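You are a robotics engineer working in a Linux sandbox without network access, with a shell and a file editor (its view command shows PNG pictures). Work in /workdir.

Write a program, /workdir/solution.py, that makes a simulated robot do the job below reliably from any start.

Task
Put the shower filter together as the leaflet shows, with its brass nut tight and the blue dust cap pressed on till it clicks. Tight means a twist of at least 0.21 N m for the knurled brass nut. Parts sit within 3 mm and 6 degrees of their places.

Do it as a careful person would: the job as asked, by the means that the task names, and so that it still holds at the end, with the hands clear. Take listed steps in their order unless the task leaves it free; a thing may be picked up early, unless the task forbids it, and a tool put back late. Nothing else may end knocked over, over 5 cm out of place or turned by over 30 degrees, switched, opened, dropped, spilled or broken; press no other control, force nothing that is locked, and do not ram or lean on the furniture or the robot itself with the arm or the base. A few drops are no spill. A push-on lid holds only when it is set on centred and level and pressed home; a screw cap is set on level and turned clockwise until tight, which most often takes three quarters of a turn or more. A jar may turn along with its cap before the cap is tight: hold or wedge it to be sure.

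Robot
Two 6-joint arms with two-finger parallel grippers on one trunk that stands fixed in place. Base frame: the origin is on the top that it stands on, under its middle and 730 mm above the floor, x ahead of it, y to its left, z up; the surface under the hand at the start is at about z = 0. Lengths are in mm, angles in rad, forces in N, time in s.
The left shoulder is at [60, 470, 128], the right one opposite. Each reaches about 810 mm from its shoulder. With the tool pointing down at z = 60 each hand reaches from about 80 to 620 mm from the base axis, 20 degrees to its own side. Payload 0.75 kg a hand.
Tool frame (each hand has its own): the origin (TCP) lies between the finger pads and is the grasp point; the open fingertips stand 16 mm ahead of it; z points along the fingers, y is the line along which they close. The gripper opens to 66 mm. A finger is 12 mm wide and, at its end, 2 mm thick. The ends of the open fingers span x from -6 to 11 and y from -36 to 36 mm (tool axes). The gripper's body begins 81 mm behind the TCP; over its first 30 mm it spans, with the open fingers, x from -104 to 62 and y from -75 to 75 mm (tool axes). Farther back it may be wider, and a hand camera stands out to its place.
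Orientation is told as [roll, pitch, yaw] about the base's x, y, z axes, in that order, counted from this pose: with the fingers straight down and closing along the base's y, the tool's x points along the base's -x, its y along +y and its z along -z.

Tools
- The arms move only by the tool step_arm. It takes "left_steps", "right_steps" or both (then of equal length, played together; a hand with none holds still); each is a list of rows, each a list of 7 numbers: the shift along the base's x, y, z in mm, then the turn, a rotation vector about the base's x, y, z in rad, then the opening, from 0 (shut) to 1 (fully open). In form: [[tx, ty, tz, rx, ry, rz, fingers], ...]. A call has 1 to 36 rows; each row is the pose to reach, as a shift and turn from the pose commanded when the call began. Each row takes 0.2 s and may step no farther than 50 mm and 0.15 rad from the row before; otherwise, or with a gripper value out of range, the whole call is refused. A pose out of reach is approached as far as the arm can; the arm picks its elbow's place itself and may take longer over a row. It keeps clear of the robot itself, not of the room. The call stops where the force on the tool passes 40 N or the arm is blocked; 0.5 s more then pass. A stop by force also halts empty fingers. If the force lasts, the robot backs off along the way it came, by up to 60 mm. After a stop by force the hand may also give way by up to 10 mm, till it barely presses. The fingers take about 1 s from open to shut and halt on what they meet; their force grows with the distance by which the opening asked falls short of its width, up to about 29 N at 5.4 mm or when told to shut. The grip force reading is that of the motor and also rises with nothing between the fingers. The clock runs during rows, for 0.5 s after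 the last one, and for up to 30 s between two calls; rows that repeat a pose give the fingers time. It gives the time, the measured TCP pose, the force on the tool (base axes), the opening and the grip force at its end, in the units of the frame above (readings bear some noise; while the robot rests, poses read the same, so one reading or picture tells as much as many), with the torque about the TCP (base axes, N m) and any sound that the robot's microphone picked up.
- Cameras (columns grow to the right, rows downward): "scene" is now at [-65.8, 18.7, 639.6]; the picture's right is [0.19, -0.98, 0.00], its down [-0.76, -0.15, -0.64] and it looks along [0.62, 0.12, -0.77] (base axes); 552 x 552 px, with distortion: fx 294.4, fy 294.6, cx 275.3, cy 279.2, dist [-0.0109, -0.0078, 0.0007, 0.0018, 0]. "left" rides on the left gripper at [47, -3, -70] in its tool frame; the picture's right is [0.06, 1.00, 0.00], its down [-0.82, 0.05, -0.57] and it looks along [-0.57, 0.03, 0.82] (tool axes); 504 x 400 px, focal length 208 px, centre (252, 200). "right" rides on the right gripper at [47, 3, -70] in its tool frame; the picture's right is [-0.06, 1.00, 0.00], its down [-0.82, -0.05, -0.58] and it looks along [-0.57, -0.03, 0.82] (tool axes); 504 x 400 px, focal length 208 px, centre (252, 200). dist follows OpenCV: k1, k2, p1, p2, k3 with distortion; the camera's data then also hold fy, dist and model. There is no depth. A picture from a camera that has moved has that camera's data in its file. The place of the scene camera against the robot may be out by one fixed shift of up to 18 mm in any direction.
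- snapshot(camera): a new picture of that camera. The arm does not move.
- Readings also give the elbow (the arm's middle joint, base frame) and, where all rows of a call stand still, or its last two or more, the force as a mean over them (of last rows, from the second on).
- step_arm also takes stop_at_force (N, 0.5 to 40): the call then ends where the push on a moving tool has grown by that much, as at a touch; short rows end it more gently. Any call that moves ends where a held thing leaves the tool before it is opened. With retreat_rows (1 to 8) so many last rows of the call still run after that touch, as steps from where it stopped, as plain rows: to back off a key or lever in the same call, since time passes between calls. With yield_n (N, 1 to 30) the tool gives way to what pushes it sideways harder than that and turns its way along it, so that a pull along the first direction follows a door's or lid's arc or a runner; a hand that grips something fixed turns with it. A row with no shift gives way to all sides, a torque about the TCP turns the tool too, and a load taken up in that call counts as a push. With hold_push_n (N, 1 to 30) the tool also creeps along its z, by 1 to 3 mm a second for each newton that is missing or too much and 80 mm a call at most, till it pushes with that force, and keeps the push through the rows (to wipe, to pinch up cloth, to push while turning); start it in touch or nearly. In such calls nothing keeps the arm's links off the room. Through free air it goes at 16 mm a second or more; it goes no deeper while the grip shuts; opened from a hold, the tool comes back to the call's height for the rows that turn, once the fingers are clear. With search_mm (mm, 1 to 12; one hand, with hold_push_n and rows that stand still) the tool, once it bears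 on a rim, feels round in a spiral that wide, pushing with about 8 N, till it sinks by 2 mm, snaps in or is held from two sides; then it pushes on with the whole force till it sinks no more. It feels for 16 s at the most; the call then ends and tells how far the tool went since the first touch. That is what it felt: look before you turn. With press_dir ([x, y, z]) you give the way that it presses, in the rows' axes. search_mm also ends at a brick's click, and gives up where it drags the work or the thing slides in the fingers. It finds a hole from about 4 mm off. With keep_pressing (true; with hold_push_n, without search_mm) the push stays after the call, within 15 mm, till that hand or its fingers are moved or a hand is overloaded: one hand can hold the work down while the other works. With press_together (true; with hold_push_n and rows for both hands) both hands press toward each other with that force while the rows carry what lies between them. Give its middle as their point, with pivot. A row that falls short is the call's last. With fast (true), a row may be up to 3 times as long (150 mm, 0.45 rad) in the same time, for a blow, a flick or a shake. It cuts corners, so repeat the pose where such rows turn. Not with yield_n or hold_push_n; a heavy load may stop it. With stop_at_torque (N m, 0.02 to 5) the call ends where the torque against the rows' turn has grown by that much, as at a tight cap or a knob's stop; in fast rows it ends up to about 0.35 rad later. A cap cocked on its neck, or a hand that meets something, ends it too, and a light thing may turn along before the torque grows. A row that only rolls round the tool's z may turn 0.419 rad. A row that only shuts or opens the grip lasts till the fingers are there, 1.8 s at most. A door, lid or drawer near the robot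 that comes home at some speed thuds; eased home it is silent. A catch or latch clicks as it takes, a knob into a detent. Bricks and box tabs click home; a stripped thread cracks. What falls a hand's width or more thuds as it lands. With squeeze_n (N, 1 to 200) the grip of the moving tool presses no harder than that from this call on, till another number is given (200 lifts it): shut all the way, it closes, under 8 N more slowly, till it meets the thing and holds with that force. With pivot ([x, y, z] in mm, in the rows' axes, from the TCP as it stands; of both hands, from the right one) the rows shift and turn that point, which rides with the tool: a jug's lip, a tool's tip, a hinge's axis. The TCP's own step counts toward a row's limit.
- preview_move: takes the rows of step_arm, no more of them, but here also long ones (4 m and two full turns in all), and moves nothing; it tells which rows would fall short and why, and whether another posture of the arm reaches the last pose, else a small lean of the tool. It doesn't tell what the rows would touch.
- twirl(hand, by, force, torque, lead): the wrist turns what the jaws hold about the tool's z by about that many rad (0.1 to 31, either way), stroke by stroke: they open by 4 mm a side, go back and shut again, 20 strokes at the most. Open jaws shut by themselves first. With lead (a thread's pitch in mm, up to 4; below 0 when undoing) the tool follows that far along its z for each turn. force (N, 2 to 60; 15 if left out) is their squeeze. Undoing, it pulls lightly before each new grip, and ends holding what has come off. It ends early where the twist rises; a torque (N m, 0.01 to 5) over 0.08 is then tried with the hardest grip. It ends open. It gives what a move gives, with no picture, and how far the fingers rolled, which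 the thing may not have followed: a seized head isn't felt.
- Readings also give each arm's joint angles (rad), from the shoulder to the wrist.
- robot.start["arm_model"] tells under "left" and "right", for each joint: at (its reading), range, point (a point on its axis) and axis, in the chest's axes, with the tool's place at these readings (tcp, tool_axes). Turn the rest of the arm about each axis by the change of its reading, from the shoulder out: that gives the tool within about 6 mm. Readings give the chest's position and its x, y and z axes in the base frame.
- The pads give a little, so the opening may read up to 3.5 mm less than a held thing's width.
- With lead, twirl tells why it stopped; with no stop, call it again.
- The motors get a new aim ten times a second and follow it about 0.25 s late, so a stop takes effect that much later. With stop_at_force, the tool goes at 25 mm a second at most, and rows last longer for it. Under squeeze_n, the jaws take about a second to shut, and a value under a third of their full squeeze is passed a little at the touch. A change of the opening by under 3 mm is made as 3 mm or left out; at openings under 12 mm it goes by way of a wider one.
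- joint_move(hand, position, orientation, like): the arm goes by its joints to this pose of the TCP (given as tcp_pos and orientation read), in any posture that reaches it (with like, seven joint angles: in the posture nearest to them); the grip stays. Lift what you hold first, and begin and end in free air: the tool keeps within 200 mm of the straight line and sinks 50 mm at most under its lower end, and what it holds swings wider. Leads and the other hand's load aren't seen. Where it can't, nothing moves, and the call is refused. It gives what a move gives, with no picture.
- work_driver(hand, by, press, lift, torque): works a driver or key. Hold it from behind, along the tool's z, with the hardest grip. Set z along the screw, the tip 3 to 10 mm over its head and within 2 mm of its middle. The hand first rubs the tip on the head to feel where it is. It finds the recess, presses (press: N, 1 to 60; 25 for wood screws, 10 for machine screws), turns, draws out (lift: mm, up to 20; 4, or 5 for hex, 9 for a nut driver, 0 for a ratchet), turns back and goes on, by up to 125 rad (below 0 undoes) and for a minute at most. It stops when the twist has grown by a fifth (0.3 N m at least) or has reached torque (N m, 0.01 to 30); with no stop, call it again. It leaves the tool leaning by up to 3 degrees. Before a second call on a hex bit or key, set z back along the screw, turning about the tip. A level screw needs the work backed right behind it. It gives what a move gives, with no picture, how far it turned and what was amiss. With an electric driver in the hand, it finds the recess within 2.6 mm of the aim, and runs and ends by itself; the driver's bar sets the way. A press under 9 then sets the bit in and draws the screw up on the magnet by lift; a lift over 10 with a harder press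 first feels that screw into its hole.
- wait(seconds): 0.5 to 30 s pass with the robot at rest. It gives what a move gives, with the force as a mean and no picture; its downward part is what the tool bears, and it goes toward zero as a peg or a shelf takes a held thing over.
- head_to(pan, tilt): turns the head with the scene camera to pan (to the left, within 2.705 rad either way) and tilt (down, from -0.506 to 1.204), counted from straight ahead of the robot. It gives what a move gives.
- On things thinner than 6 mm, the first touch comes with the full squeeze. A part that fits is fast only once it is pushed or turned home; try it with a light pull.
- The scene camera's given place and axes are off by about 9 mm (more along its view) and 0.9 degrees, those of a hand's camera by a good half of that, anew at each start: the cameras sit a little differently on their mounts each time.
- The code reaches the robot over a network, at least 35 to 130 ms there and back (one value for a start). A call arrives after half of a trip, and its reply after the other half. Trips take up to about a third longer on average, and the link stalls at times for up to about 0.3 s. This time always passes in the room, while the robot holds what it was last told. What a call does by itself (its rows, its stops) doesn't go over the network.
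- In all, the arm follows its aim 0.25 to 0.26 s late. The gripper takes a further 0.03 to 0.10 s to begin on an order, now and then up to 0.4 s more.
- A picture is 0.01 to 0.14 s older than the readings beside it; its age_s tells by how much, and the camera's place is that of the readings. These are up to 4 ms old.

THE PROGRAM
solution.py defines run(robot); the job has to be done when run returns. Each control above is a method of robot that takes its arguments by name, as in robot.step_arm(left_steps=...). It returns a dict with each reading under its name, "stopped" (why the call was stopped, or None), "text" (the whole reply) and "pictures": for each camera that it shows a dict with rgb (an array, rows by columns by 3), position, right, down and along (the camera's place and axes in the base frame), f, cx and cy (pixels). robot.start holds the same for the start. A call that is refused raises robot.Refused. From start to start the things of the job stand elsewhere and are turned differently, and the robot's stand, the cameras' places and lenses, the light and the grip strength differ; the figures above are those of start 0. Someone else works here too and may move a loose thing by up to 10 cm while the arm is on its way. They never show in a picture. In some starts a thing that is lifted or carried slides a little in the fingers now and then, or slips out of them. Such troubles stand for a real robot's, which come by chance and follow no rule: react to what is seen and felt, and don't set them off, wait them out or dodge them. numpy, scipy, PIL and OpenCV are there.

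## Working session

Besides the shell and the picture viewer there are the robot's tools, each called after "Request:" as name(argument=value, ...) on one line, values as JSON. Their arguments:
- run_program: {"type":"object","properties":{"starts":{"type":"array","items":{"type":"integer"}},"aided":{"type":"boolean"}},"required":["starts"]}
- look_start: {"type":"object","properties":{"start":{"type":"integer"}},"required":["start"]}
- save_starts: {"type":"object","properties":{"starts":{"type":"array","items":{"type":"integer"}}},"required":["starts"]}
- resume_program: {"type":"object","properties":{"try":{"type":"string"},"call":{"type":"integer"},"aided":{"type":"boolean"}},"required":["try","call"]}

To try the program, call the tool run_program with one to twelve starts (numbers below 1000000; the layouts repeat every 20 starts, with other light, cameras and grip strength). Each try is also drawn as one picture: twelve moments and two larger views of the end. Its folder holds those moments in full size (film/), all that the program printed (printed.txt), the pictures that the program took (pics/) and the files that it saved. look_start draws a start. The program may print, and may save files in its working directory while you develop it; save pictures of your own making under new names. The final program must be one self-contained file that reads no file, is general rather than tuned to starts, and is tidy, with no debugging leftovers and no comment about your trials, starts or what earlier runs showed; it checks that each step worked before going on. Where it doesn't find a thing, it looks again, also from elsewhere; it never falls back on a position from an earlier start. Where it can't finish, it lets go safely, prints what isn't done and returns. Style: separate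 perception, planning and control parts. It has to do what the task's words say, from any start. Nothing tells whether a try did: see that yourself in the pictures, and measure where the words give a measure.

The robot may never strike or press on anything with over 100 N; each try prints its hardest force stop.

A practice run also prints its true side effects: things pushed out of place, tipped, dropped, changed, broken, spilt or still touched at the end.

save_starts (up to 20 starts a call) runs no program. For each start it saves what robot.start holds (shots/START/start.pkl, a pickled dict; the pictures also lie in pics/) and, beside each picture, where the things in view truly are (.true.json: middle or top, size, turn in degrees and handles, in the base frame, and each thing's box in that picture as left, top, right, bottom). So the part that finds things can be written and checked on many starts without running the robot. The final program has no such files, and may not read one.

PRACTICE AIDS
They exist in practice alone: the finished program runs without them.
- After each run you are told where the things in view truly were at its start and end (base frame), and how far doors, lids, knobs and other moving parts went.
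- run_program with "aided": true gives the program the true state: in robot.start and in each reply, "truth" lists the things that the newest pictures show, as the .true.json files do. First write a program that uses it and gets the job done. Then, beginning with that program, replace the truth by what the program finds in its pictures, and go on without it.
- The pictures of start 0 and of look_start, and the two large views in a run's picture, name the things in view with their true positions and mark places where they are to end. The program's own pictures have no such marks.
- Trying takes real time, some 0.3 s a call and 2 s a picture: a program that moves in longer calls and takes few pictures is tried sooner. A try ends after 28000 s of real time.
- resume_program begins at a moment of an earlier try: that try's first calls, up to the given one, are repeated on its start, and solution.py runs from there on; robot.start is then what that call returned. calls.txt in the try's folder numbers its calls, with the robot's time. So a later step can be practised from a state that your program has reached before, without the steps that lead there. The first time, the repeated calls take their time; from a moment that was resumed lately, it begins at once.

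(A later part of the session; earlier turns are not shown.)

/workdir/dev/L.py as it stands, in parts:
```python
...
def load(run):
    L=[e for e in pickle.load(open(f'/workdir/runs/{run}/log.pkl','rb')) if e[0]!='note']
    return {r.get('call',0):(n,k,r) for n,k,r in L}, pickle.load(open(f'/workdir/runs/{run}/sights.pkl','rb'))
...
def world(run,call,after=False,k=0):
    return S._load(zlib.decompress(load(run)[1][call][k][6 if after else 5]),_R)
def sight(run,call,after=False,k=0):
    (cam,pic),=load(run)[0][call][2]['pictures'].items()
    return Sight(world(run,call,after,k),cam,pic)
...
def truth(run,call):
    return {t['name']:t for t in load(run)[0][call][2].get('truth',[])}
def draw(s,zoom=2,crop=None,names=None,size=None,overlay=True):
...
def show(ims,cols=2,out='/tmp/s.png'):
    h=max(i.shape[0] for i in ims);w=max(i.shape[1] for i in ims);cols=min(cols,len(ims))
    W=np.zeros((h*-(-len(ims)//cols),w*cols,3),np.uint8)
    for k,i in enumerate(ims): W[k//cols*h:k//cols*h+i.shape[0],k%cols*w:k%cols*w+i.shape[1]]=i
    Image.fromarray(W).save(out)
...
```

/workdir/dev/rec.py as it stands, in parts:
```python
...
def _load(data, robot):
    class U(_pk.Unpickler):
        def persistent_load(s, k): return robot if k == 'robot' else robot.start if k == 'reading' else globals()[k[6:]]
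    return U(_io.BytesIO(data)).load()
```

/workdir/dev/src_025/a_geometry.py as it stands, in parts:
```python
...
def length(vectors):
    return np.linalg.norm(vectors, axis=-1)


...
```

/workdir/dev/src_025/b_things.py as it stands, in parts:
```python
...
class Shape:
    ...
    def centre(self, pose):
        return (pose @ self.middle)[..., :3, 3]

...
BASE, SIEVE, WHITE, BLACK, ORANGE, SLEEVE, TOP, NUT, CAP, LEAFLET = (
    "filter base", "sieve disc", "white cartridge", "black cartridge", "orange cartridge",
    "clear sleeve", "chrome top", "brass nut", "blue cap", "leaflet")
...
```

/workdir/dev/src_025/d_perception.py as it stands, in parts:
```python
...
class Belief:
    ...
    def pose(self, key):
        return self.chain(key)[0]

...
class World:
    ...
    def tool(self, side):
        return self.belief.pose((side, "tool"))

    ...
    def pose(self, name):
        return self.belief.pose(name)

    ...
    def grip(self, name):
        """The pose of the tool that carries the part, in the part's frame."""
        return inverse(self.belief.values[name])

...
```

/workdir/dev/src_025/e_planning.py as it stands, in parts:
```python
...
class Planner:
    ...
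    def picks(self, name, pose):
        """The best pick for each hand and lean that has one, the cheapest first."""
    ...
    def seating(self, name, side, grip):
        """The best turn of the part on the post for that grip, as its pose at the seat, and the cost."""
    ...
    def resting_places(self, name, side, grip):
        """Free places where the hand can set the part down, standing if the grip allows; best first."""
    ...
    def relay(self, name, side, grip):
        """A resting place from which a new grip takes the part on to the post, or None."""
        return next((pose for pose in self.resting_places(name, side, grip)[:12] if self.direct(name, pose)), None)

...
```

```bash
cd /workdir && cat src/d_*.py | sed -n 341,670p; cat dev/L.py dev/resume.py dev/devrun.py build.sh
```

```text
    """Where the arms, the cameras and the things truly are, as learnt from pictures."""

    def __init__(self, robot):
        self.robot, self.belief = robot, Belief()
        self.located = set()    # things whose place is known
        self.studied = set()    # of those, the ones that a hand's camera has made out in full
        self.held = dict.fromkeys(SIDES)
        self.at_post = set()    # parts that were last let go on the post
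        self.stack = []         # of those, the ones that were seen to sit there
        self.shoulders, self.gaps, self.table_colours = {}, {}, {}
        start, declare = robot.start, self.belief.declare
        for side in SIDES:
            self.shoulders[side] = shoulder_pose(start, side)
            mount = inverse(read_tool(start, side)) @ read_camera(start["pictures"][side])
            declare((side, "shoulder"), self.shoulders[side], [3, 3, 3, 0.006, 0.006, 0.004])
            declare((side, "joints"), np.zeros(6), [0.015, 0.01, 0.01, 0.04, 0.03, 0.04], (side, "shoulder"))
            declare((side, "tool"), np.eye(4), PLAY, (side, "joints"))
            declare(side, mount, [6, 6, 7, 0.01, 0.01, 0.01], (side, "tool"))
            self.belief.joints[side, "joints"] = joints_for(inverse(self.shoulders[side]) @ read_tool(start, side))
        declare("head", read_camera(start["pictures"]["scene"]), 0)
        declare("scene", np.eye(4), [12, 12, 14, 0.015, 0.015, 0.015], "head")
        self.note(start)

    # The arms

    def note(self, reading):
        """Takes in the arms' readings. An arm's play changes as it travels."""
        for side in SIDES:
            joints, play = joints_for(inverse(self.shoulders[side]) @ read_tool(reading, side)), (side, "tool")
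            kept = np.exp(-abs(joints - self.joints(side)).sum() / 0.6)
            self.belief.joints[side, "joints"], self.gaps[side] = joints, reading[side + "_finger_gap"]
            self.belief.values[play] = moved(kept * motion_between(np.eye(4), self.belief.values[play]))
            self.belief.forget(play, kept, PLAY * np.sqrt(1 - kept ** 2))

    def joints(self, side):
        return self.belief.joints[side, "joints"]

    def tool(self, side):
        return self.belief.pose((side, "tool"))

    def links_at(self, side, joints):
        """True poses of the links and the tool at these joint readings."""
        values = self.belief.values
        *links, tool = (values[side, "shoulder"] @ link for link in link_poses(joints + values[side, "joints"]))
        return [*links, tool @ values[side, "tool"]]

    def joints_at(self, side, tool):
        """Joint readings at which the tool truly has that pose."""
        values = self.belief.values
        flange = inverse(values[side, "shoulder"]) @ tool @ inverse(values[side, "tool"])
        return joints_for(flange) - values[side, "joints"]

    # The things

    def pose(self, name):
        return self.belief.pose(name)

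    def centre(self, name):
        return SHAPES[name].centre(self.pose(name))

    def neighbours(self, name):
        """The other located things, without those that ride on this one."""
        return self.located - {name, *(self.stack if name == BASE else ())}

    def on_post(self, frame, height):
        """The pose on the post's axis at that height, turned about it like the frame."""
        base = self.pose(BASE)
        way = (inverse(base) @ frame)[:2, 0]
        return base @ pose_of(height * Z, np.arctan2(way[1], way[0]) * Z)

    def from_post(self, name):
        """The middle of a part's underside, in the base's frame."""
        return (inverse(self.pose(BASE)) @ self.pose(name))[:3, 3]

    def nearest_step(self, point):
        """How far a point lies outside the nearest board or foot plate, and in what direction."""
        steps = [(np.inf, X)]
        for name in self.located & {BASE, *BOARDS}:
            pose = self.pose(name)
            local = place(inverse(pose), point)[0] * [1, 1, 0]
            beyond = abs(local) - SHAPES[name].radius
            outward = np.maximum(beyond, 0) if beyond.max() > 0 else 1.0 * (beyond == beyond[:2].max())
            steps.append((length(outward) if beyond.max() > 0 else beyond.max(),
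                          pose[:3, :3] @ unit(outward * np.sign(local))))
        return min(steps, key=lambda step: step[0])

    def put(self, name, pose, sigma, parent=None):
        """Takes the thing to be at that pose, riding on the parent, within sigma in the parent's axes."""
        pose = inverse(self.belief.pose(parent)) @ pose
        self.belief.declare(name, pose, sigma, parent, SHAPES[name].pivot(pose))
        self.located.add(name)

    def loosen(self, name, sigma):
        """Allows for the thing having moved by about sigma, in its parent's axes."""
        self.belief.forget(name, 1, sigma, SHAPES[name].pivot(self.belief.values[name]))

    def lose(self, name):
        self.located.discard(name)
        self.studied.discard(name)
        if name in self.stack:
            self.stack.remove(name)

    def sides_near(self, name):
        """The hands, an empty one first, and of two empty ones the one whose shoulder is nearer."""
        return sorted(SIDES, key=lambda side: (self.held[side] is not None,
                                               length(self.shoulders[side][:3, 3] - self.centre(name))))

    # What the hands carry

    def holder(self, name):
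        return next((side for side in SIDES if self.held[side] == name), None)

    def grip(self, name):
        """The pose of the tool that carries the part, in the part's frame."""
        return inverse(self.belief.values[name])

    def take(self, name, side, pose):
        self.put(name, pose, GRIPPED, (side, "tool"))
        self.held[side] = name
        self.at_post.discard(name)

    def release(self, side):
        """The part leaves the hand; where it comes to rest remains to be seen."""
        name, self.held[side] = self.held[side], None
        if length(self.from_post(name)[:2]) < 15:
            self.at_post.add(name)
        self.put(name, self.pose(name), LOOSE)
        self.lose(name)

    # Pictures

    def turn_head(self, pan, tilt):
        self.robot.head_to(pan=pan, tilt=tilt)
        self.belief.forget("scene", 1, [5, 5, 5, 0.004, 0.004, 0.004])

    def snapshot(self, camera):
        return Sight(self, camera, self.robot.snapshot(camera=camera)["pictures"][camera])


class Sight:
    """One picture set against the world, to find things in it and to correct the world by."""

    def __init__(self, world, camera, picture):
        self.world, self.belief, self.camera, self.view = world, world.belief, camera, View(picture)
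        if camera == "scene":
            self.belief.values["head"] = read_camera(picture)
        self.cover_robot()
        table = self.view.table_colour(place(self.from_base(), self.bare_table()))
        if table is not None:
            world.table_colours[camera] = table
        self.view.develop(world.table_colours.get(camera, np.log([140, 102, 74])))

    def from_base(self):
        return inverse(self.belief.pose(self.camera))

    def cover_robot(self):
        world, from_base = self.world, self.from_base()
        for side in SIDES:
            links = world.links_at(side, world.joints(side))
            for link, corners in ARM_HULLS + HAND_HULLS * (side != self.camera):
                pose = world.shoulders[side] if link is None else links[link]
                self.view.cover(place(from_base @ pose, corners))
            for corners in Fingers(world.gaps[side]).corners:
                self.view.cover(place(from_base @ links[-1], corners))
        if self.camera == "scene":
            self.view.cover(place(from_base, rod_corners(HEAD_POST.radius, 0, 60)))

    def bare_table(self):
        points = table_grid(12)
        for name in self.world.located:
            points = points[SHAPES[name].distance(place(inverse(self.world.pose(name)), points)) > 12]
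        return points

    def matcher(self, name):
        from_base = self.from_base()
        others = [(from_base @ self.world.pose(other), SHAPES[other])
                  for other in self.world.neighbours(name) - set(BOARDS)]
        riders = [(self.belief.values[part], SHAPES[part]) for part in self.world.stack if name == BASE]
        return Matcher(self.view, SHAPES[name], others, riders)

    def expect(self, key, shape, *more):
        expected, _, covariance = self.belief.relative(self.camera, key, shape.error)
        return Match(expected, covariance, *more)

    def accept(self, key, shape, match):
        self.belief.correct(self.camera, key, shape.error, match.pose, match.information)

    def set_camera(self):
        """Learns from the fingers' edges how the hand's camera sits on its mount."""
        key, fingers = (self.camera, "tool"), Fingers(self.world.gaps[self.camera])
        self.view.uncover()
        match = Matcher(self.view, fingers).best(self.expect(key, fingers) for _ in range(3))
        if match.support > 0.6:
            self.accept(key, fingers, match)

    def track(self, name, slack):
        """Looks for a located thing at its place or, less readily, within slack of it.

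        Tells True if it is there, False if it is gone, and None if the picture doesn't say.
        """
        matcher, shape, pose = self.matcher(name), SHAPES[name], self.world.pose(name)
        edge_share, body_share = matcher.shares_in_view(self.from_base() @ pose)
        if edge_share < 0.3:
            return None
        matches = [self.expect(name, shape) for _ in range(2)]
        if slack is not None:
            root = adjoint(shape.pivot(self.belief.values[name])) * slack
            matches += [Match(matches[0].expected, matches[0].covariance + root @ root.T, 0.08, slack)
                        for _ in range(3)]
        match = matcher.best(matches)
        if match.support < (0.55 if match.colour > 0.25 else 0.7) or match.surprise > 5:
            return False if body_share > 0.6 and match.colour < 0.25 else None
        if match.premise is not None:
            self.world.loosen(name, match.premise)
        self.accept(name, shape, match)
        return True

    def candidates(self, name, matcher, near, reach):
        """The places, best first, where the picture shows the thing's colour in its size."""
        shape, from_base = SHAPES[name], self.from_base()
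        spots = table_grid(np.clip(shape.radius / 4, 3, 12))
        if near is not None:
            spots = spots[length((spots - near)[:, :2]) < reach]
        spots = spots[Matcher(self.view, shape, matcher.others).visible(spots + shape.middle[:3, 3], from_base)]
        for other in self.world.neighbours(name):
            if (other in BOARDS) == (name in BOARDS):
                points = place(inverse(self.world.pose(other)), spots + (22 if other == BASE else 8) * Z)
                spots = spots[SHAPES[other].distance(points) > 0.4 * shape.radius]
        poses = np.concatenate([shifted(pose, spots) for pose in usual_poses(name)])
        thin = slice(None, None, 2)
        _, scores = matcher.colour_scores(from_base @ poses, shape.inner[thin], shape.outer[thin])
        middles, found = shape.centre(poses), []
        while len(found) < 3 and len(scores) and scores.max() > 0.12:
            found.append(poses[scores.argmax()])
            scores[length(middles - middles[scores.argmax()]) < 1.5 * shape.radius] = 0
        return found

    def in_line(self, pose, shape, point):
        """The pose shifted level until the shape's centre is on the line of sight to the point."""
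        centre, ray = shape.centre(pose), point - self.belief.pose(self.camera)[:3, 3]
        return shifted(pose, point + ray * (centre[2] - point[2]) / ray[2] - centre)

    def rests(self, name, candidate):
        """How a thing at about that place may rest: (pose, sigma, how unlikely that is) each."""
        shape, spot = SHAPES[name], SHAPES[name].centre(candidate)
        if not shape.round:
            return [(candidate, FLAT, 0)]
        if self.camera == "scene":
            return [(self.in_line(pose, shape, spot), PROPPED, 0) for pose in usual_poses(name)]
        outside, outward = self.world.nearest_step(spot)
        rests = [(pose, LOOSE, 0.05) for pose in lying_poses(shape)]
        for flipped, pose in enumerate(upright_poses(shape)):
            ways = [(pose, FLAT, 0.15 * (outside < shape.radius - 8)),
                    (shifted(pose, BOARD_HEIGHT * Z), FLAT, 0.15 * (outside > 8))]
            if -4 < outside < 1.3 * shape.radius + 6:
                ways += [(propped(shape, outside, outward) @ pose, PROPPED, 0.03)] * 2
            ways += [(pose_of(6 * Z, 0.3 * hinge) @ pose, LOOSE, 0.2) for hinge in heading(np.arange(5) * 0.4 * np.pi)]
            rests += [(pose, sigma, unlikely + 0.03 * flipped) for pose, sigma, unlikely in ways]
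        return [(self.in_line(pose, shape, spot), *more) for pose, *more in rests]

    def find(self, name, near=None, reach=0.0):
        """Seeks the thing anew, anywhere or within reach of a place; tells whether it was found."""
        shape, matcher, matches = SHAPES[name], self.matcher(name), []
        candidates = self.candidates(name, matcher, near, reach)
        if name in self.world.located and shape.round:
            candidates = candidates[:2] + [self.world.pose(name)]
        for candidate in candidates:
            for pose, sigma, unlikely in self.rests(name, candidate):
                self.belief.declare("guess", pose, sigma, about=shape.pivot(pose))
                matches.append(self.expect("guess", shape, unlikely, (pose, sigma)))
                matches[-1].pin(shape.middle, np.clip(0.25 * shape.radius, 3, 10))
        if not matches:
            return False
        match = matcher.best(matches)
        if match.worth < 0.65 or match.colour < 0.2 and match.support < 0.7:
            return False
        pose, sigma = match.premise
        if shape.round and length(match.pose[:3, 3]) > 220:
            sigma = np.maximum(sigma, [0, 0, 4, 0.1, 0.1, 0])
        self.world.put(name, pose, sigma)
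        match.expected, _, match.covariance = self.belief.relative(self.camera, name, shape.error)
        matcher.refine(match)
        self.accept(name, shape, match)
        if self.camera != "scene":
            self.world.studied.add(name)
        return True

    def find_on_post(self, name):
        """Seeks the part on the post, from its seat upward; tells whether it was found."""
        world = self.world
        world.lose(name)
        self.review()
        places = [(height, THREADED) for height in np.arange(SEATS[name], POST_HEIGHT, 12)]
        for height, sigma in [*places, (POST_HEIGHT - 1, COCKED)]:
            world.put(name, world.pose(BASE) @ pose_of(height * Z), sigma, BASE)
            if self.track(name, None):
                world.studied.add(name)
                return True
        world.lose(name)
        return False

    def review(self, anew=None, slack=None):
        """Checks the things near the camera against the world; returns those that it made out.

        The thing named by anew is sought afresh; slack tells how far others may have moved.
        """
        world, seen = self.world, set()
        slack = {BASE: SHOVED, **dict.fromkeys(world.held.values(), SLID), **(slack or {})}
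        for name in [name for name in SHAPES if name in {anew, *world.located} - {*world.stack[:-2]}]:
            shape, spot, pose = SHAPES[name], world.centre(name), self.from_base() @ world.pose(name)
            distance, found = length(shape.centre(pose)), None
            if name == anew:
                found = False
            elif name in world.studied or not shape.round:
                found = self.track(name, slack.get(name)) if distance < 400 or name == LEAFLET else None
            elif distance < 330 and self.matcher(name).shares_in_view(pose)[1] > 0.9:
                found = False
            if found is False and name not in world.stack and not world.holder(name):
                found = self.find(name, spot, 130)
                if not found and name in SEATS:
                    world.lose(name)
            if found:
                seen.add(name)
                world.studied.add(name)
        return seen
# library: from L import *
import sys,pickle,zlib,numpy as np,cv2,functools
sys.path.insert(0,'/workdir'); import solution as S
from solution import *
from PIL import Image
np.set_printoptions(precision=2,suppress=True,linewidth=200)
@functools.lru_cache(3)
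def load(run):
    L=[e for e in pickle.load(open(f'/workdir/runs/{run}/log.pkl','rb')) if e[0]!='note']
    return {r.get('call',0):(n,k,r) for n,k,r in L}, pickle.load(open(f'/workdir/runs/{run}/sights.pkl','rb'))
class _R: start={}
def world(run,call,after=False,k=0):
    return S._load(zlib.decompress(load(run)[1][call][k][6 if after else 5]),_R)
def sight(run,call,after=False,k=0):
    (cam,pic),=load(run)[0][call][2]['pictures'].items()
    return Sight(world(run,call,after,k),cam,pic)
def redo(run,call,k=0):
    s=sight(run,call,k=k); _,name,a,kw,r,*_=load(run)[1][call][k]
    return s,getattr(s,name)(*a,**kw),r
def truth(run,call):
    return {t['name']:t for t in load(run)[0][call][2].get('truth',[])}
def draw(s,zoom=2,crop=None,names=None,size=None,overlay=True):
    v=s.view; im=cv2.resize(v.rgb,None,fx=zoom,fy=zoom,interpolation=cv2.INTER_CUBIC)
    for n in (names or s.world.located) if overlay else ():
        pose=s.from_base()@s.world.pose(n)
        if (pose@SHAPES[n].middle)[2,3]<20: continue
        pts,_=s.matcher(n).outline(pose)
        for p in v.project(place(pose,pts)) if len(pts) else ():
            cv2.circle(im,tuple(int(x) for x in np.rint((p+.5)*zoom-.5)),1 if zoom>2 else 0,(255,0,0) if n!=BASE else (0,255,0),-1)
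    if crop is not None:
        c=v.project(place(s.from_base(),np.array(crop[0],float))[0]); h=crop[1]
        im=cv2.getRectSubPix(im,(int(2*h*zoom),)*2,tuple(float(x) for x in c*zoom))
    if s.camera!='scene': im=im[::-1,::-1]
    return np.ascontiguousarray(im)
def show(ims,cols=2,out='/tmp/s.png'):
    h=max(i.shape[0] for i in ims);w=max(i.shape[1] for i in ims);cols=min(cols,len(ims))
    W=np.zeros((h*-(-len(ims)//cols),w*cols,3),np.uint8)
    for k,i in enumerate(ims): W[k//cols*h:k//cols*h+i.shape[0],k%cols*w:k%cols*w+i.shape[1]]=i
    Image.fromarray(W).save(out)
def steps(r,k0,k1,name=None):
    C,Sg=load(r);w=None
    for k in range(k0,k1):
        n,kw,rep=C[k]
        if n=='step_arm':
            s='left' if 'left_steps' in kw else 'right'
            if w: w.note(rep)
            print(k,s[0],len(kw[s+'_steps']),w.from_post(name).round(1) if w and name else rep[s+'_tcp_pos'],(np.delete(rep[s+'_joint angles'],2)*1e3).astype(int),np.rint(rep[s+'_force']).astype(int),rep['stopped'] or '')
        elif k in Sg:
            a=world(r,k);w=world(r,k,1)
            print(k,'look',kw['camera'][0],*([a.from_post(name).round(1),w.from_post(name).round(1),name in (Sg[k][0][4] or ()) if not isinstance(Sg[k][0][4],(bool,np.bool_)) else Sg[k][0][4]] if name else []),'B' if isinstance(Sg[k][0][4],set) and BASE in Sg[k][0][4] else '-')
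TN={BASE:'filter base',SIEVE:'sieve disc',WHITE:'white felt cartridge',BLACK:'black carbon cartridge',ORANGE:'orange mineral cartridge',SLEEVE:'clear filter sleeve',TOP:'chrome filter top',NUT:'knurled brass nut',CAP:'blue dust cap'}
def true_rel(run,call,name):
    T=truth(run,call)
    if TN[BASE] not in T or TN[name] not in T: return None
    b=T[TN[BASE]]; axis=np.array(b['centre'])-3*heading(np.radians(b['yaw'])); axis[2]-=83
    return np.array(T[TN[name]]['centre'])-axis, b['tilt'], T[TN[name]]['tilt']
def est_rel(w,name):
    return w.centre(name)-place(w.pose(BASE),np.array([0,0,w.centre(name)[2]-w.pose(BASE)[2,3]]))[0]*[1,1,0]-w.pose(BASE)[2,3]*Z
# usage: resume.py run label -> builds solution.py that loads the state and goes on with the job's steps
import sys,pickle,base64,zlib,glob
run,label=sys.argv[1:3]
st=pickle.load(open(f'/workdir/runs/{run}/states.pkl','rb'))
if label not in st: print(list(st));sys.exit()
calls,data=st[label]
s=''.join(open(f).read() for f in sorted(glob.glob('/workdir/src/[a-h]_*.py')))+open('/workdir/dev/rec.py').read()+open('/workdir/dev/devrun.py').read()
s+=f'''
_STATE={base64.b64encode(zlib.compress(data))!r}
def run(robot):
    robot=_Rec(robot);robot.calls={calls}
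    def body():
        job=_load(_zl.decompress(_b64.b64decode(_STATE)),robot)
        {sys.argv[3] if len(sys.argv)>3 else 'job.run(); job.persist(job.stand_clear)'}
    _go(robot,body)
'''
open('/workdir/solution.py','w').write(s);print('resume',run,'call',calls)

np.set_printoptions(precision=1, suppress=True, linewidth=200)
import functools as _ft, traceback as _tb, time as _tm
_LINES=[];_T=[];_M=[]
def _say(robot,*a):
    _LINES.append(f"[{robot.calls}] "+' '.join(str(x) for x in a))
def _instrument(robot):
    init=Trouble.__init__
    def tinit(self,*a):
        init(self,*a); _say(robot,'TROUBLE',*a); _T.append(f'{robot.calls}:'+(str(a[0])[4:64] if a[0] not in _M else '"')); _M[:]=a
    Trouble.__init__=tinit
    def logged(name):
        f=getattr(Sight,name)
        def g(self,*a,**k):
            if getattr(self,'_in',0): return f(self,*a,**k)
            before=_zl.compress(_dump(self.world),1); self._in=1
            try: r=f(self,*a,**k)
            finally: self._in=0
            robot.sights.setdefault(robot.calls,[]).append((self.camera,name,a,k,r,before,_zl.compress(_dump(self.world),1)))
            return r
        setattr(Sight,name,g)
    for name in ('review','find','find_on_post'): logged(name)
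    def wrap(cls,name,after=None,keep=False):
        f=getattr(cls,name)
        def g(self,*a,**k):
            if keep: robot.keep(f"{name}_{'_'.join(str(x).split()[-1 if x in (NUT,CAP,TOP,SLEEVE) else 0] for x in a if isinstance(x,str))}_{robot.calls}",self)
            _say(robot,'>',name,*[x for x in a if isinstance(x,(str,float))])
            r=f(self,*a,**k)
            if after: _say(robot,'  ',name,*after(self,r,*a))
            return r
        g.__name__=name; g.__qualname__=f.__qualname__
        setattr(cls,name,g)
    D=np.array([1,1,1,57.3,57.3,57.3])
    wrap(Job,'mount',keep=True); wrap(Job,'tighten',keep=True); wrap(Job,'press_cap',keep=True)
    wrap(Job,'fetch',lambda j,r,n:(r,j.world.gaps[r],'lean',round(np.degrees(np.arccos(-j.world.grip(n)[2,2]))),'grip',j.world.grip(n)[:3,3]))
    wrap(Job,'thread',keep=True); wrap(Job,'set_down'); wrap(Job,'align',lambda j,r,n,e,f,h,g:(len(e),g[:2],motion_between(j.world.on_post(f,h),j.world.pose(n))*D)); wrap(Job,'enter',lambda j,r,n,*a:(j.world.from_post(n),)); wrap(Job,'hold_base'); wrap(Rig,'study',lambda j,r,*a:(r,))
    wrap(Job,'seated',lambda j,r,n,s:(n,r,j.world.from_post(n)-SEATS[n]*Z))
    wrap(Job,'pull_nut',lambda j,r,s:(r,))
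    wrap(Job,'grip_nut',lambda j,r,s,a:(a,round(r,1),j.world.gaps[s],j.arms[s].reading[s+'_grasp_force']))
    wrap(Planner,'release_height',lambda p,r,n,*a:(round(r-SEATS[n]),))
    roll=Arm.roll
    def rl(self,*a,**k):
        try: roll(self,*a,**k)
        finally:
            if not self.opening: _LINES[-1]+=f' {self.twist:.2f}'+'!'*bool(self.reading['stopped'])
    Arm.roll=rl
    loosen=World.loosen
    def lo(self,name,sigma):
        if sigma is SHOVED or sigma is SLID: _say(robot,'   slack',name)
        loosen(self,name,sigma)
    World.loosen=lo
    press=Arm.press
    def pr(self,force,keep=False):
        press(self,force,keep); _say(robot,'   press',force,self.reading[self.side+'_force'],self.sounds)
    Arm.press=pr
_run=run
def _go(robot,body):
    _instrument(robot); t=_tm.process_time()
    try: body()
    except Exception:
        _LINES.append(_tb.format_exc()); print(_tb.format_exc()[-600:])
    finally:
        last=[r for n,k,r in robot.log if r and 'time' in r][-1]
        print(*_T,'cpu',round(_tm.process_time()-t))
        open('trace.txt','w').write('\n'.join(_LINES)); robot.save()
def run(robot):
    robot=_Rec(robot)
    _go(robot,lambda:_run(robot))
#!/bin/sh
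cd /workdir; cat src/[a-h]_*.py dev/rec.py ${1:-dev/devrun.py} > solution.py; python3 -c "import solution"
```

```bash
cd /workdir && ./build.sh && cd dev && for r in 20 34 30 39; do echo "== $r"; python3 - <<EOF
import pickle
print(list(pickle.load(open('/workdir/runs/025_start$r/states.pkl','rb'))))
EOF
tail -n 32 ../runs/025_start$r/trace.txt | cut -c1-170; done
```

```text
== 20
['mount_sieve_22', 'thread_sieve_left_34', 'mount_white_61', 'thread_white_left_72', 'mount_black_110', 'thread_black_left_123', 'mount_orange_152', 'thread_orange_left_162', 'mount_sleeve_183']
[166] > enter orange cartridge 166.0
[166] > align orange cartridge 166.0
[175]    align 2 [0. 0.] [-1.4  0.4 10.2  0.2  1.4  6.2]
[178]    enter [ -0.1  -0.3 159.2]
[178] > release_height orange cartridge left
[178]    release_height 0
[181] > seated orange cartridge
[183]    seated orange cartridge True [ 0.1 -0.1  0.1]
[183] > mount clear sleeve
[183] > fetch clear sleeve
[183] TROUBLE neither hand can take the clear sleeve where it is
[183] > mount clear sleeve
[183] > fetch clear sleeve
[183] TROUBLE neither hand can take the clear sleeve where it is
[183] > mount clear sleeve
[183] > fetch clear sleeve
[183] TROUBLE neither hand can take the clear sleeve where it is
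[183] > mount clear sleeve
[183] > fetch clear sleeve
[183] TROUBLE neither hand can take the clear sleeve where it is
[183] > mount clear sleeve
[183] > fetch clear sleeve
[183] TROUBLE neither hand can take the clear sleeve where it is
[183] > mount clear sleeve
[183] > fetch clear sleeve
[183] TROUBLE neither hand can take the clear sleeve where it is
[183] > mount clear sleeve
[183] > fetch clear sleeve
[183] TROUBLE neither hand can take the clear sleeve where it is
[183] > mount clear sleeve
[183] > fetch clear sleeve
[183] TROUBLE neither hand can take the clear sleeve where it is
== 34
['mount_sieve_20', 'thread_sieve_left_34', 'mount_white_54', 'thread_white_left_69', 'mount_black_98', 'thread_black_left_108', 'mount_orange_128', 'thread_orange_left_143', 'mount_sleeve_163', 'thread_sleeve_right_176', 'mount_sleeve_178', 'mount_sleeve_184', 'mount_sleeve_185']
[159] > release_height orange cartridge left
[159]    release_height 0
[162] > seated orange cartridge
[163]    seated orange cartridge True [-0.   0.   0.4]
[163] > mount clear sleeve
[163] > fetch clear sleeve
[176]    fetch right 55.2 lean 21 grip [-1.2  0.3 90.8]
[176] > thread clear sleeve right
[177] TROUBLE the clear sleeve slipped out of the right hand
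[178] > mount clear sleeve
[178] > fetch clear sleeve
[181] > study clear sleeve left
[183]    study True
[183] TROUBLE neither hand can take the clear sleeve where it is
[184] > mount clear sleeve
[184] > fetch clear sleeve
[184] TROUBLE neither hand can take the clear sleeve where it is
[185] > mount clear sleeve
[185] > fetch clear sleeve
[185] TROUBLE neither hand can take the clear sleeve where it is
[185] > mount clear sleeve
[185] > fetch clear sleeve
[185] TROUBLE neither hand can take the clear sleeve where it is
[185] > mount clear sleeve
[185] > fetch clear sleeve
[185] TROUBLE neither hand can take the clear sleeve where it is
[185] > mount clear sleeve
[185] > fetch clear sleeve
[185] TROUBLE neither hand can take the clear sleeve where it is
[185] > mount clear sleeve
[185] > fetch clear sleeve
[185] TROUBLE neither hand can take the clear sleeve where it is
== 30
['mount_sieve_16', 'thread_sieve_left_26', 'mount_white_53', 'thread_white_left_64', 'mount_black_92', 'thread_black_left_102', 'mount_orange_131', 'thread_orange_left_143', 'mount_orange_145', 'thread_orange_left_160', 'mount_sleeve_189', 'thread_sleeve_left_203', 'mount_sleeve_205', 'mount_sleeve_216', 'mount_sleeve_222']
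[188] > seated orange cartridge
[189]    seated orange cartridge True [0.1 0.3 0.4]
[189] > mount clear sleeve
[189] > fetch clear sleeve
[203]    fetch left 55.3 lean 21 grip [-1.  -0.1 89.8]
[203] > thread clear sleeve left
[204] TROUBLE the clear sleeve slipped out of the left hand
[205] > mount clear sleeve
[205] > fetch clear sleeve
[208] > study clear sleeve left
[210]    study True
[216] TROUBLE the clear sleeve doesn't show where it was
[216] > mount clear sleeve
[216] > fetch clear sleeve
[216] > study clear sleeve left
[218]    study True
[221] TROUBLE the clear sleeve lies otherwise than it seemed
[222] > mount clear sleeve
[222] > fetch clear sleeve
[222] TROUBLE neither hand can take the clear sleeve where it is
[222] > mount clear sleeve
[222] > fetch clear sleeve
[222] TROUBLE neither hand can take the clear sleeve where it is
[222] > mount clear sleeve
[222] > fetch clear sleeve
[222] TROUBLE neither hand can take the clear sleeve where it is
[222] > mount clear sleeve
[222] > fetch clear sleeve
[222] TROUBLE neither hand can take the clear sleeve where it is
[222] > mount clear sleeve
[222] > fetch clear sleeve
[222] TROUBLE neither hand can take the clear sleeve where it is
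== 39
['mount_sieve_30', 'thread_sieve_left_40', 'mount_white_60', 'thread_white_left_70', 'mount_black_90', 'thread_black_left_101', 'mount_orange_118', 'thread_orange_left_129', 'mount_sleeve_149', 'thread_sleeve_right_159', 'mount_top_194', 'thread_top_left_207', 'mount_nut_227', 'thread_nut_right_238']
[211] > align chrome top 166.0
[220]    align 2 [0. 0.] [-0.4 -0.1  8.7  0.1  0.8  0.9]
[223]    enter [ -0.6  -0.2 159.3]
[223] > release_height chrome top left
[223]    release_height 0
[226] > seated chrome top
[227]    seated chrome top True [-0.  0.  0.]
[227] > mount brass nut
[227] > fetch brass nut
[238]    fetch right 28.3 lean 31 grip [ 8.5  0.3 17.7]
[238] > thread brass nut right
[243] > enter brass nut 166.0
[243] > align brass nut 166.0
[252]    slack brass nut
[253]    slack brass nut
[262]    slack brass nut
[262] TROUBLE the brass nut has slid in the fingers
[262] TROUBLE the right arm can't reach its goal
[262] TROUBLE the right arm can't reach its goal
[262] TROUBLE the right arm can't reach its goal
[262] TROUBLE the right arm can't reach its goal
[262] TROUBLE the right arm can't reach its goal
[262] TROUBLE the right arm can't reach its goal
[262] TROUBLE the right arm can't reach its goal
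[262] TROUBLE there is no place to set the brass nut down
[262] TROUBLE the right arm can't reach its goal
[262] TROUBLE the right arm can't reach its goal
[262] TROUBLE the right arm can't reach its goal
[262] TROUBLE the right arm can't reach its goal
[262] TROUBLE the right arm can't reach its goal
[262] TROUBLE the right arm can't reach its goal
[262] TROUBLE the right arm can't reach its goal
```

View /workdir/runs/025_start20/film.png

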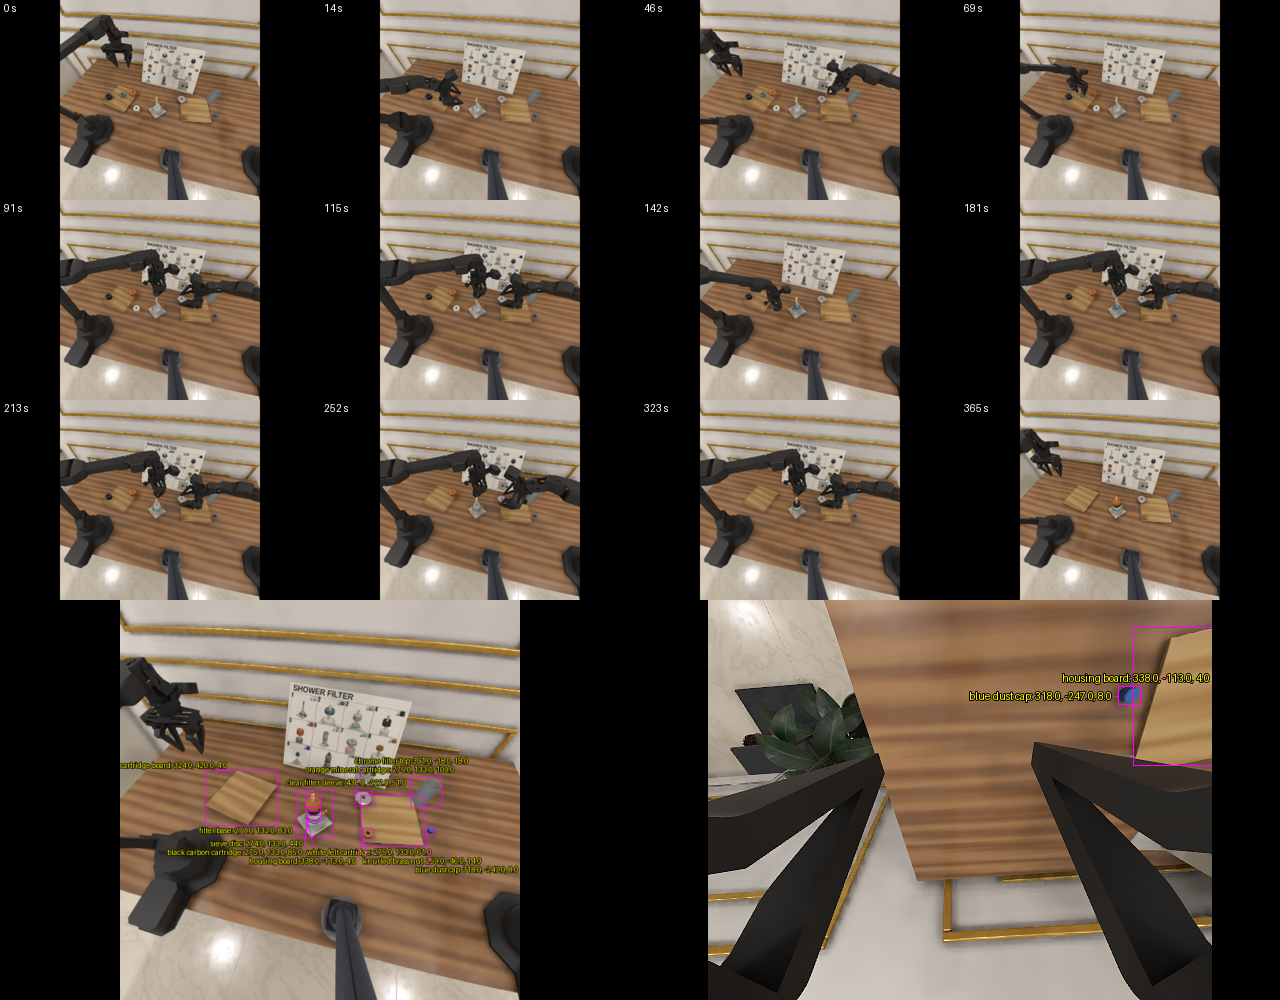

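```bash
cd /workdir/dev && cat > st.py <<'EOF'
from L import *
import time
def job(run,label):
    calls,data=pickle.load(open(f'/workdir/runs/{run}/states.pkl','rb'))[label]
    return S._load(data,_R)
EOF
cat > t1.py <<'EOF'
from st import *
for run,label in (('025_start20','mount_sleeve_183'),('025_start34','mount_sleeve_185'),('025_start30','mount_sleeve_222')):
    j=job(run,label);w,p=j.world,j.planner
    print(run,'sleeve',w.centre(SLEEVE),w.pose(SLEEVE)[:3,2],'base',w.centre(BASE),'studied',SLEEVE in w.studied)
    for n in w.located: print('   ',n,w.centre(n).round(),n in w.studied,end=';')
    print()
    t=time.time()
    for k in p.picks(SLEEVE,w.pose(SLEEVE)):
        print(k.side,round(k.cost,2),'lean',round(np.degrees(np.arccos(-k.grip[2,2]))),k.grip[:3,3],'toolz',k.tool[:3,2],'seat',p.seating(SLEEVE,k.side,k.grip)[1],'places',len(p.resting_places(SLEEVE,k.side,k.grip)),'relay',p.relay(SLEEVE,k.side,k.grip) is not None)
    print(time.time()-t)
EOF
OMP_NUM_THREADS=1 python3 t1.py
```

```text
Traceback (most recent call last):
  File "/workdir/dev/t1.py", line 3, in <module>
    j=job(run,label);w,p=j.world,j.planner
  File "/workdir/dev/st.py", line 5, in job
    return S._load(data,_R)
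                        ^^
NameError: name '_R' is not defined
```

```bash
cd /workdir/dev && sed -i 's/^import time/import time\nfrom L import _R/' st.py && OMP_NUM_THREADS=1 python3 t1.py
```

```text
025_start20 sleeve [523.51  -3.95  19.25] [ 0.94 -0.12  0.31] base [277.66 129.28   5.73] studied True
    leaflet [567.  99. 132.] True;    other board [330. 415.   4.] True;    chrome top [394. -24.  19.] True;    filter base [278. 129.   6.] True;    blue cap [ 319. -253.    7.] True;    board [ 340. -119.    4.] True;    white cartridge [277. 129.  61.] True;    orange cartridge [277. 129. 108.] True;    clear sleeve [524.  -4.  19.] True;    black cartridge [277. 129.  85.] True;    brass nut [261. -51.  14.] True;    sieve disc [278. 129.  44.] True;
0.12731289863586426
025_start34 sleeve [261.19  69.25  32.04] [ 0.9   0.44 -0.04] base [268.53  45.56   5.88] studied True
    leaflet [529.  12. 132.] True;    other board [ 285. -200.    4.] True;    chrome top [ 343. -140.   19.] True;    filter base [269.  46.   6.] True;    blue cap [ 211. -205.   15.] True;    board [289. 386.   4.] True;    brass nut [ 262. -139.   14.] True;    white cartridge [268.  46.  61.] True;    clear sleeve [261.  69.  32.] True;    orange cartridge [269.  46. 109.] True;    black cartridge [268.  46.  85.] True;    sieve disc [269.  45.  44.] True;
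0.13658833503723145
025_start30 sleeve [226.17 136.32  30.58] [ 0.08 -0.99  0.08] base [244.72 139.18   5.8 ] studied True
    leaflet [539. 141. 132.] True;    other board [ 311. -177.    4.] True;    chrome top [ 419. -180.   16.] True;    filter base [245. 139.   6.] True;    blue cap [ 182. -192.    7.] True;    board [287. 349.   4.] True;    white cartridge [245. 139.  61.] True;    orange cartridge [244. 139. 109.] True;    clear sleeve [226. 136.  31.] True;    black cartridge [245. 139.  84.] True;    brass nut [ 353. -139.   13.] True;    sieve disc [245. 139.  44.] True;
0.13114595413208008
```

```bash
cd /workdir/dev && cat > t2.py <<'EOF'
from st import *
for run,k0,k1 in (('025_start20',0,183),('025_start34',176,186),('025_start30',203,223)):
    C,Sg=load(run);last=None
    print(run)
    for k in sorted(Sg):
        if not k0<=k<=k1: continue
        for i,e in enumerate(Sg[k]):
            w=world(run,k,1,i)
            now=(tuple(w.centre(SLEEVE).round()),SLEEVE in w.studied) if SLEEVE in w.located else None
            if now!=last and (now is None or last is None or length(np.subtract(now[0],last[0]))>4 or now[1]!=last[1]) or e[1]=='find' and e[2][0]==SLEEVE:
                T=truth(run,k).get(TN[SLEEVE])
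                print('  ',k,i,e[0],e[1],e[2],e[4] if e[1]=='find' else '',now and (np.array(now[0]),now[1],w.pose(SLEEVE)[:3,2]),'true',T and (T['centre'],T['tilt']))
                last=now
EOF
OMP_NUM_THREADS=1 python3 t2.py
```

```text
025_start20
   3 10 scene find ('clear sleeve',) True (array([513., -37.,  31.]), False, array([-0.08, -1.  , -0.06])) true ([438.0, -222.0, 51.0], 10)
   5 0 left review (None, None)  (array([508., -29.,  31.]), False, array([-0.07, -1.  , -0.06])) true ([438.0, -222.0, 51.0], 10)
   16 0 right review ('clear sleeve', None)  (array([521., -14.,  31.]), True, array([ 0.94, -0.12,  0.31])) true ([438.0, -222.0, 51.0], 10)
   126 0 right review (None, {})  (array([523.,  -5.,  19.]), True, array([ 0.94, -0.12,  0.31])) true ([438.0, -222.0, 51.0], 10)
025_start34
   176 0 right review (None, None)  (array([ 307., -282.,   90.]), True, array([-0.  , -0.01,  1.  ])) true ([305.0, -278.0, 90.0], 1)
   181 0 scene find ('clear sleeve',) True (array([246.,  35.,  30.]), False, array([ 0.44, -0.89,  0.12])) true ([312.0, -222.0, 36.0], 90)
   183 0 left review ('clear sleeve', None)  (array([261.,  69.,  32.]), True, array([ 0.9 ,  0.44, -0.04])) true ([312.0, -222.0, 36.0], 90)
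025_start30
   203 0 left review (None, None)  (array([ 236., -104.,   86.]), True, array([-0.01, -0.  ,  1.  ])) true ([231.0, -112.0, 85.0], 1)
   208 0 scene find ('clear sleeve',) True (array([216., 135.,  31.]), False, array([ 0.08, -0.99, -0.12])) true ([75.0, -28.0, 28.0], 90)
   210 0 left review ('clear sleeve', None)  (array([219., 157.,  54.]), True, array([-0.  ,  0.01,  1.  ])) true ([75.0, -28.0, 28.0], 90)
   213 0 left review ('clear sleeve', {'clear sleeve': [7, 7, 0.3, 0.003, 0.003, 0.15]})  (array([226., 159.,  55.]), True, array([-0., -0.,  1.])) true ([75.0, -28.0, 28.0], 90)
   221 0 left review ('clear sleeve', {'clear sleeve': [7, 7, 0.3, 0.003, 0.003, 0.15]})  (array([226., 136.,  31.]), True, array([ 0.08, -0.99,  0.08])) true ([75.0, -28.0, 28.0], 90)
```

```bash
cd /workdir/dev && cat > t3.py <<'EOF'
from st import *
ims=[]
for run,k,i in (('025_start20',3,10),('025_start34',181,0),('025_start30',208,0)):
    s=sight(run,k,True,i); ims.append(draw(s,2,names=[SLEEVE])[250:850,200:1000])
for run,k,i in (('025_start20',16,0),('025_start34',183,0),('025_start30',210,0)):
    s=sight(run,k,True,i); ims.append(cv2.resize(draw(s,2,names=[SLEEVE]),None,fx=.75,fy=.75))
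show([ims[0],ims[3],ims[1],ims[4],ims[2],ims[5]],2)
EOF
OMP_NUM_THREADS=1 python3 t3.py
```

```text
(no output)
```

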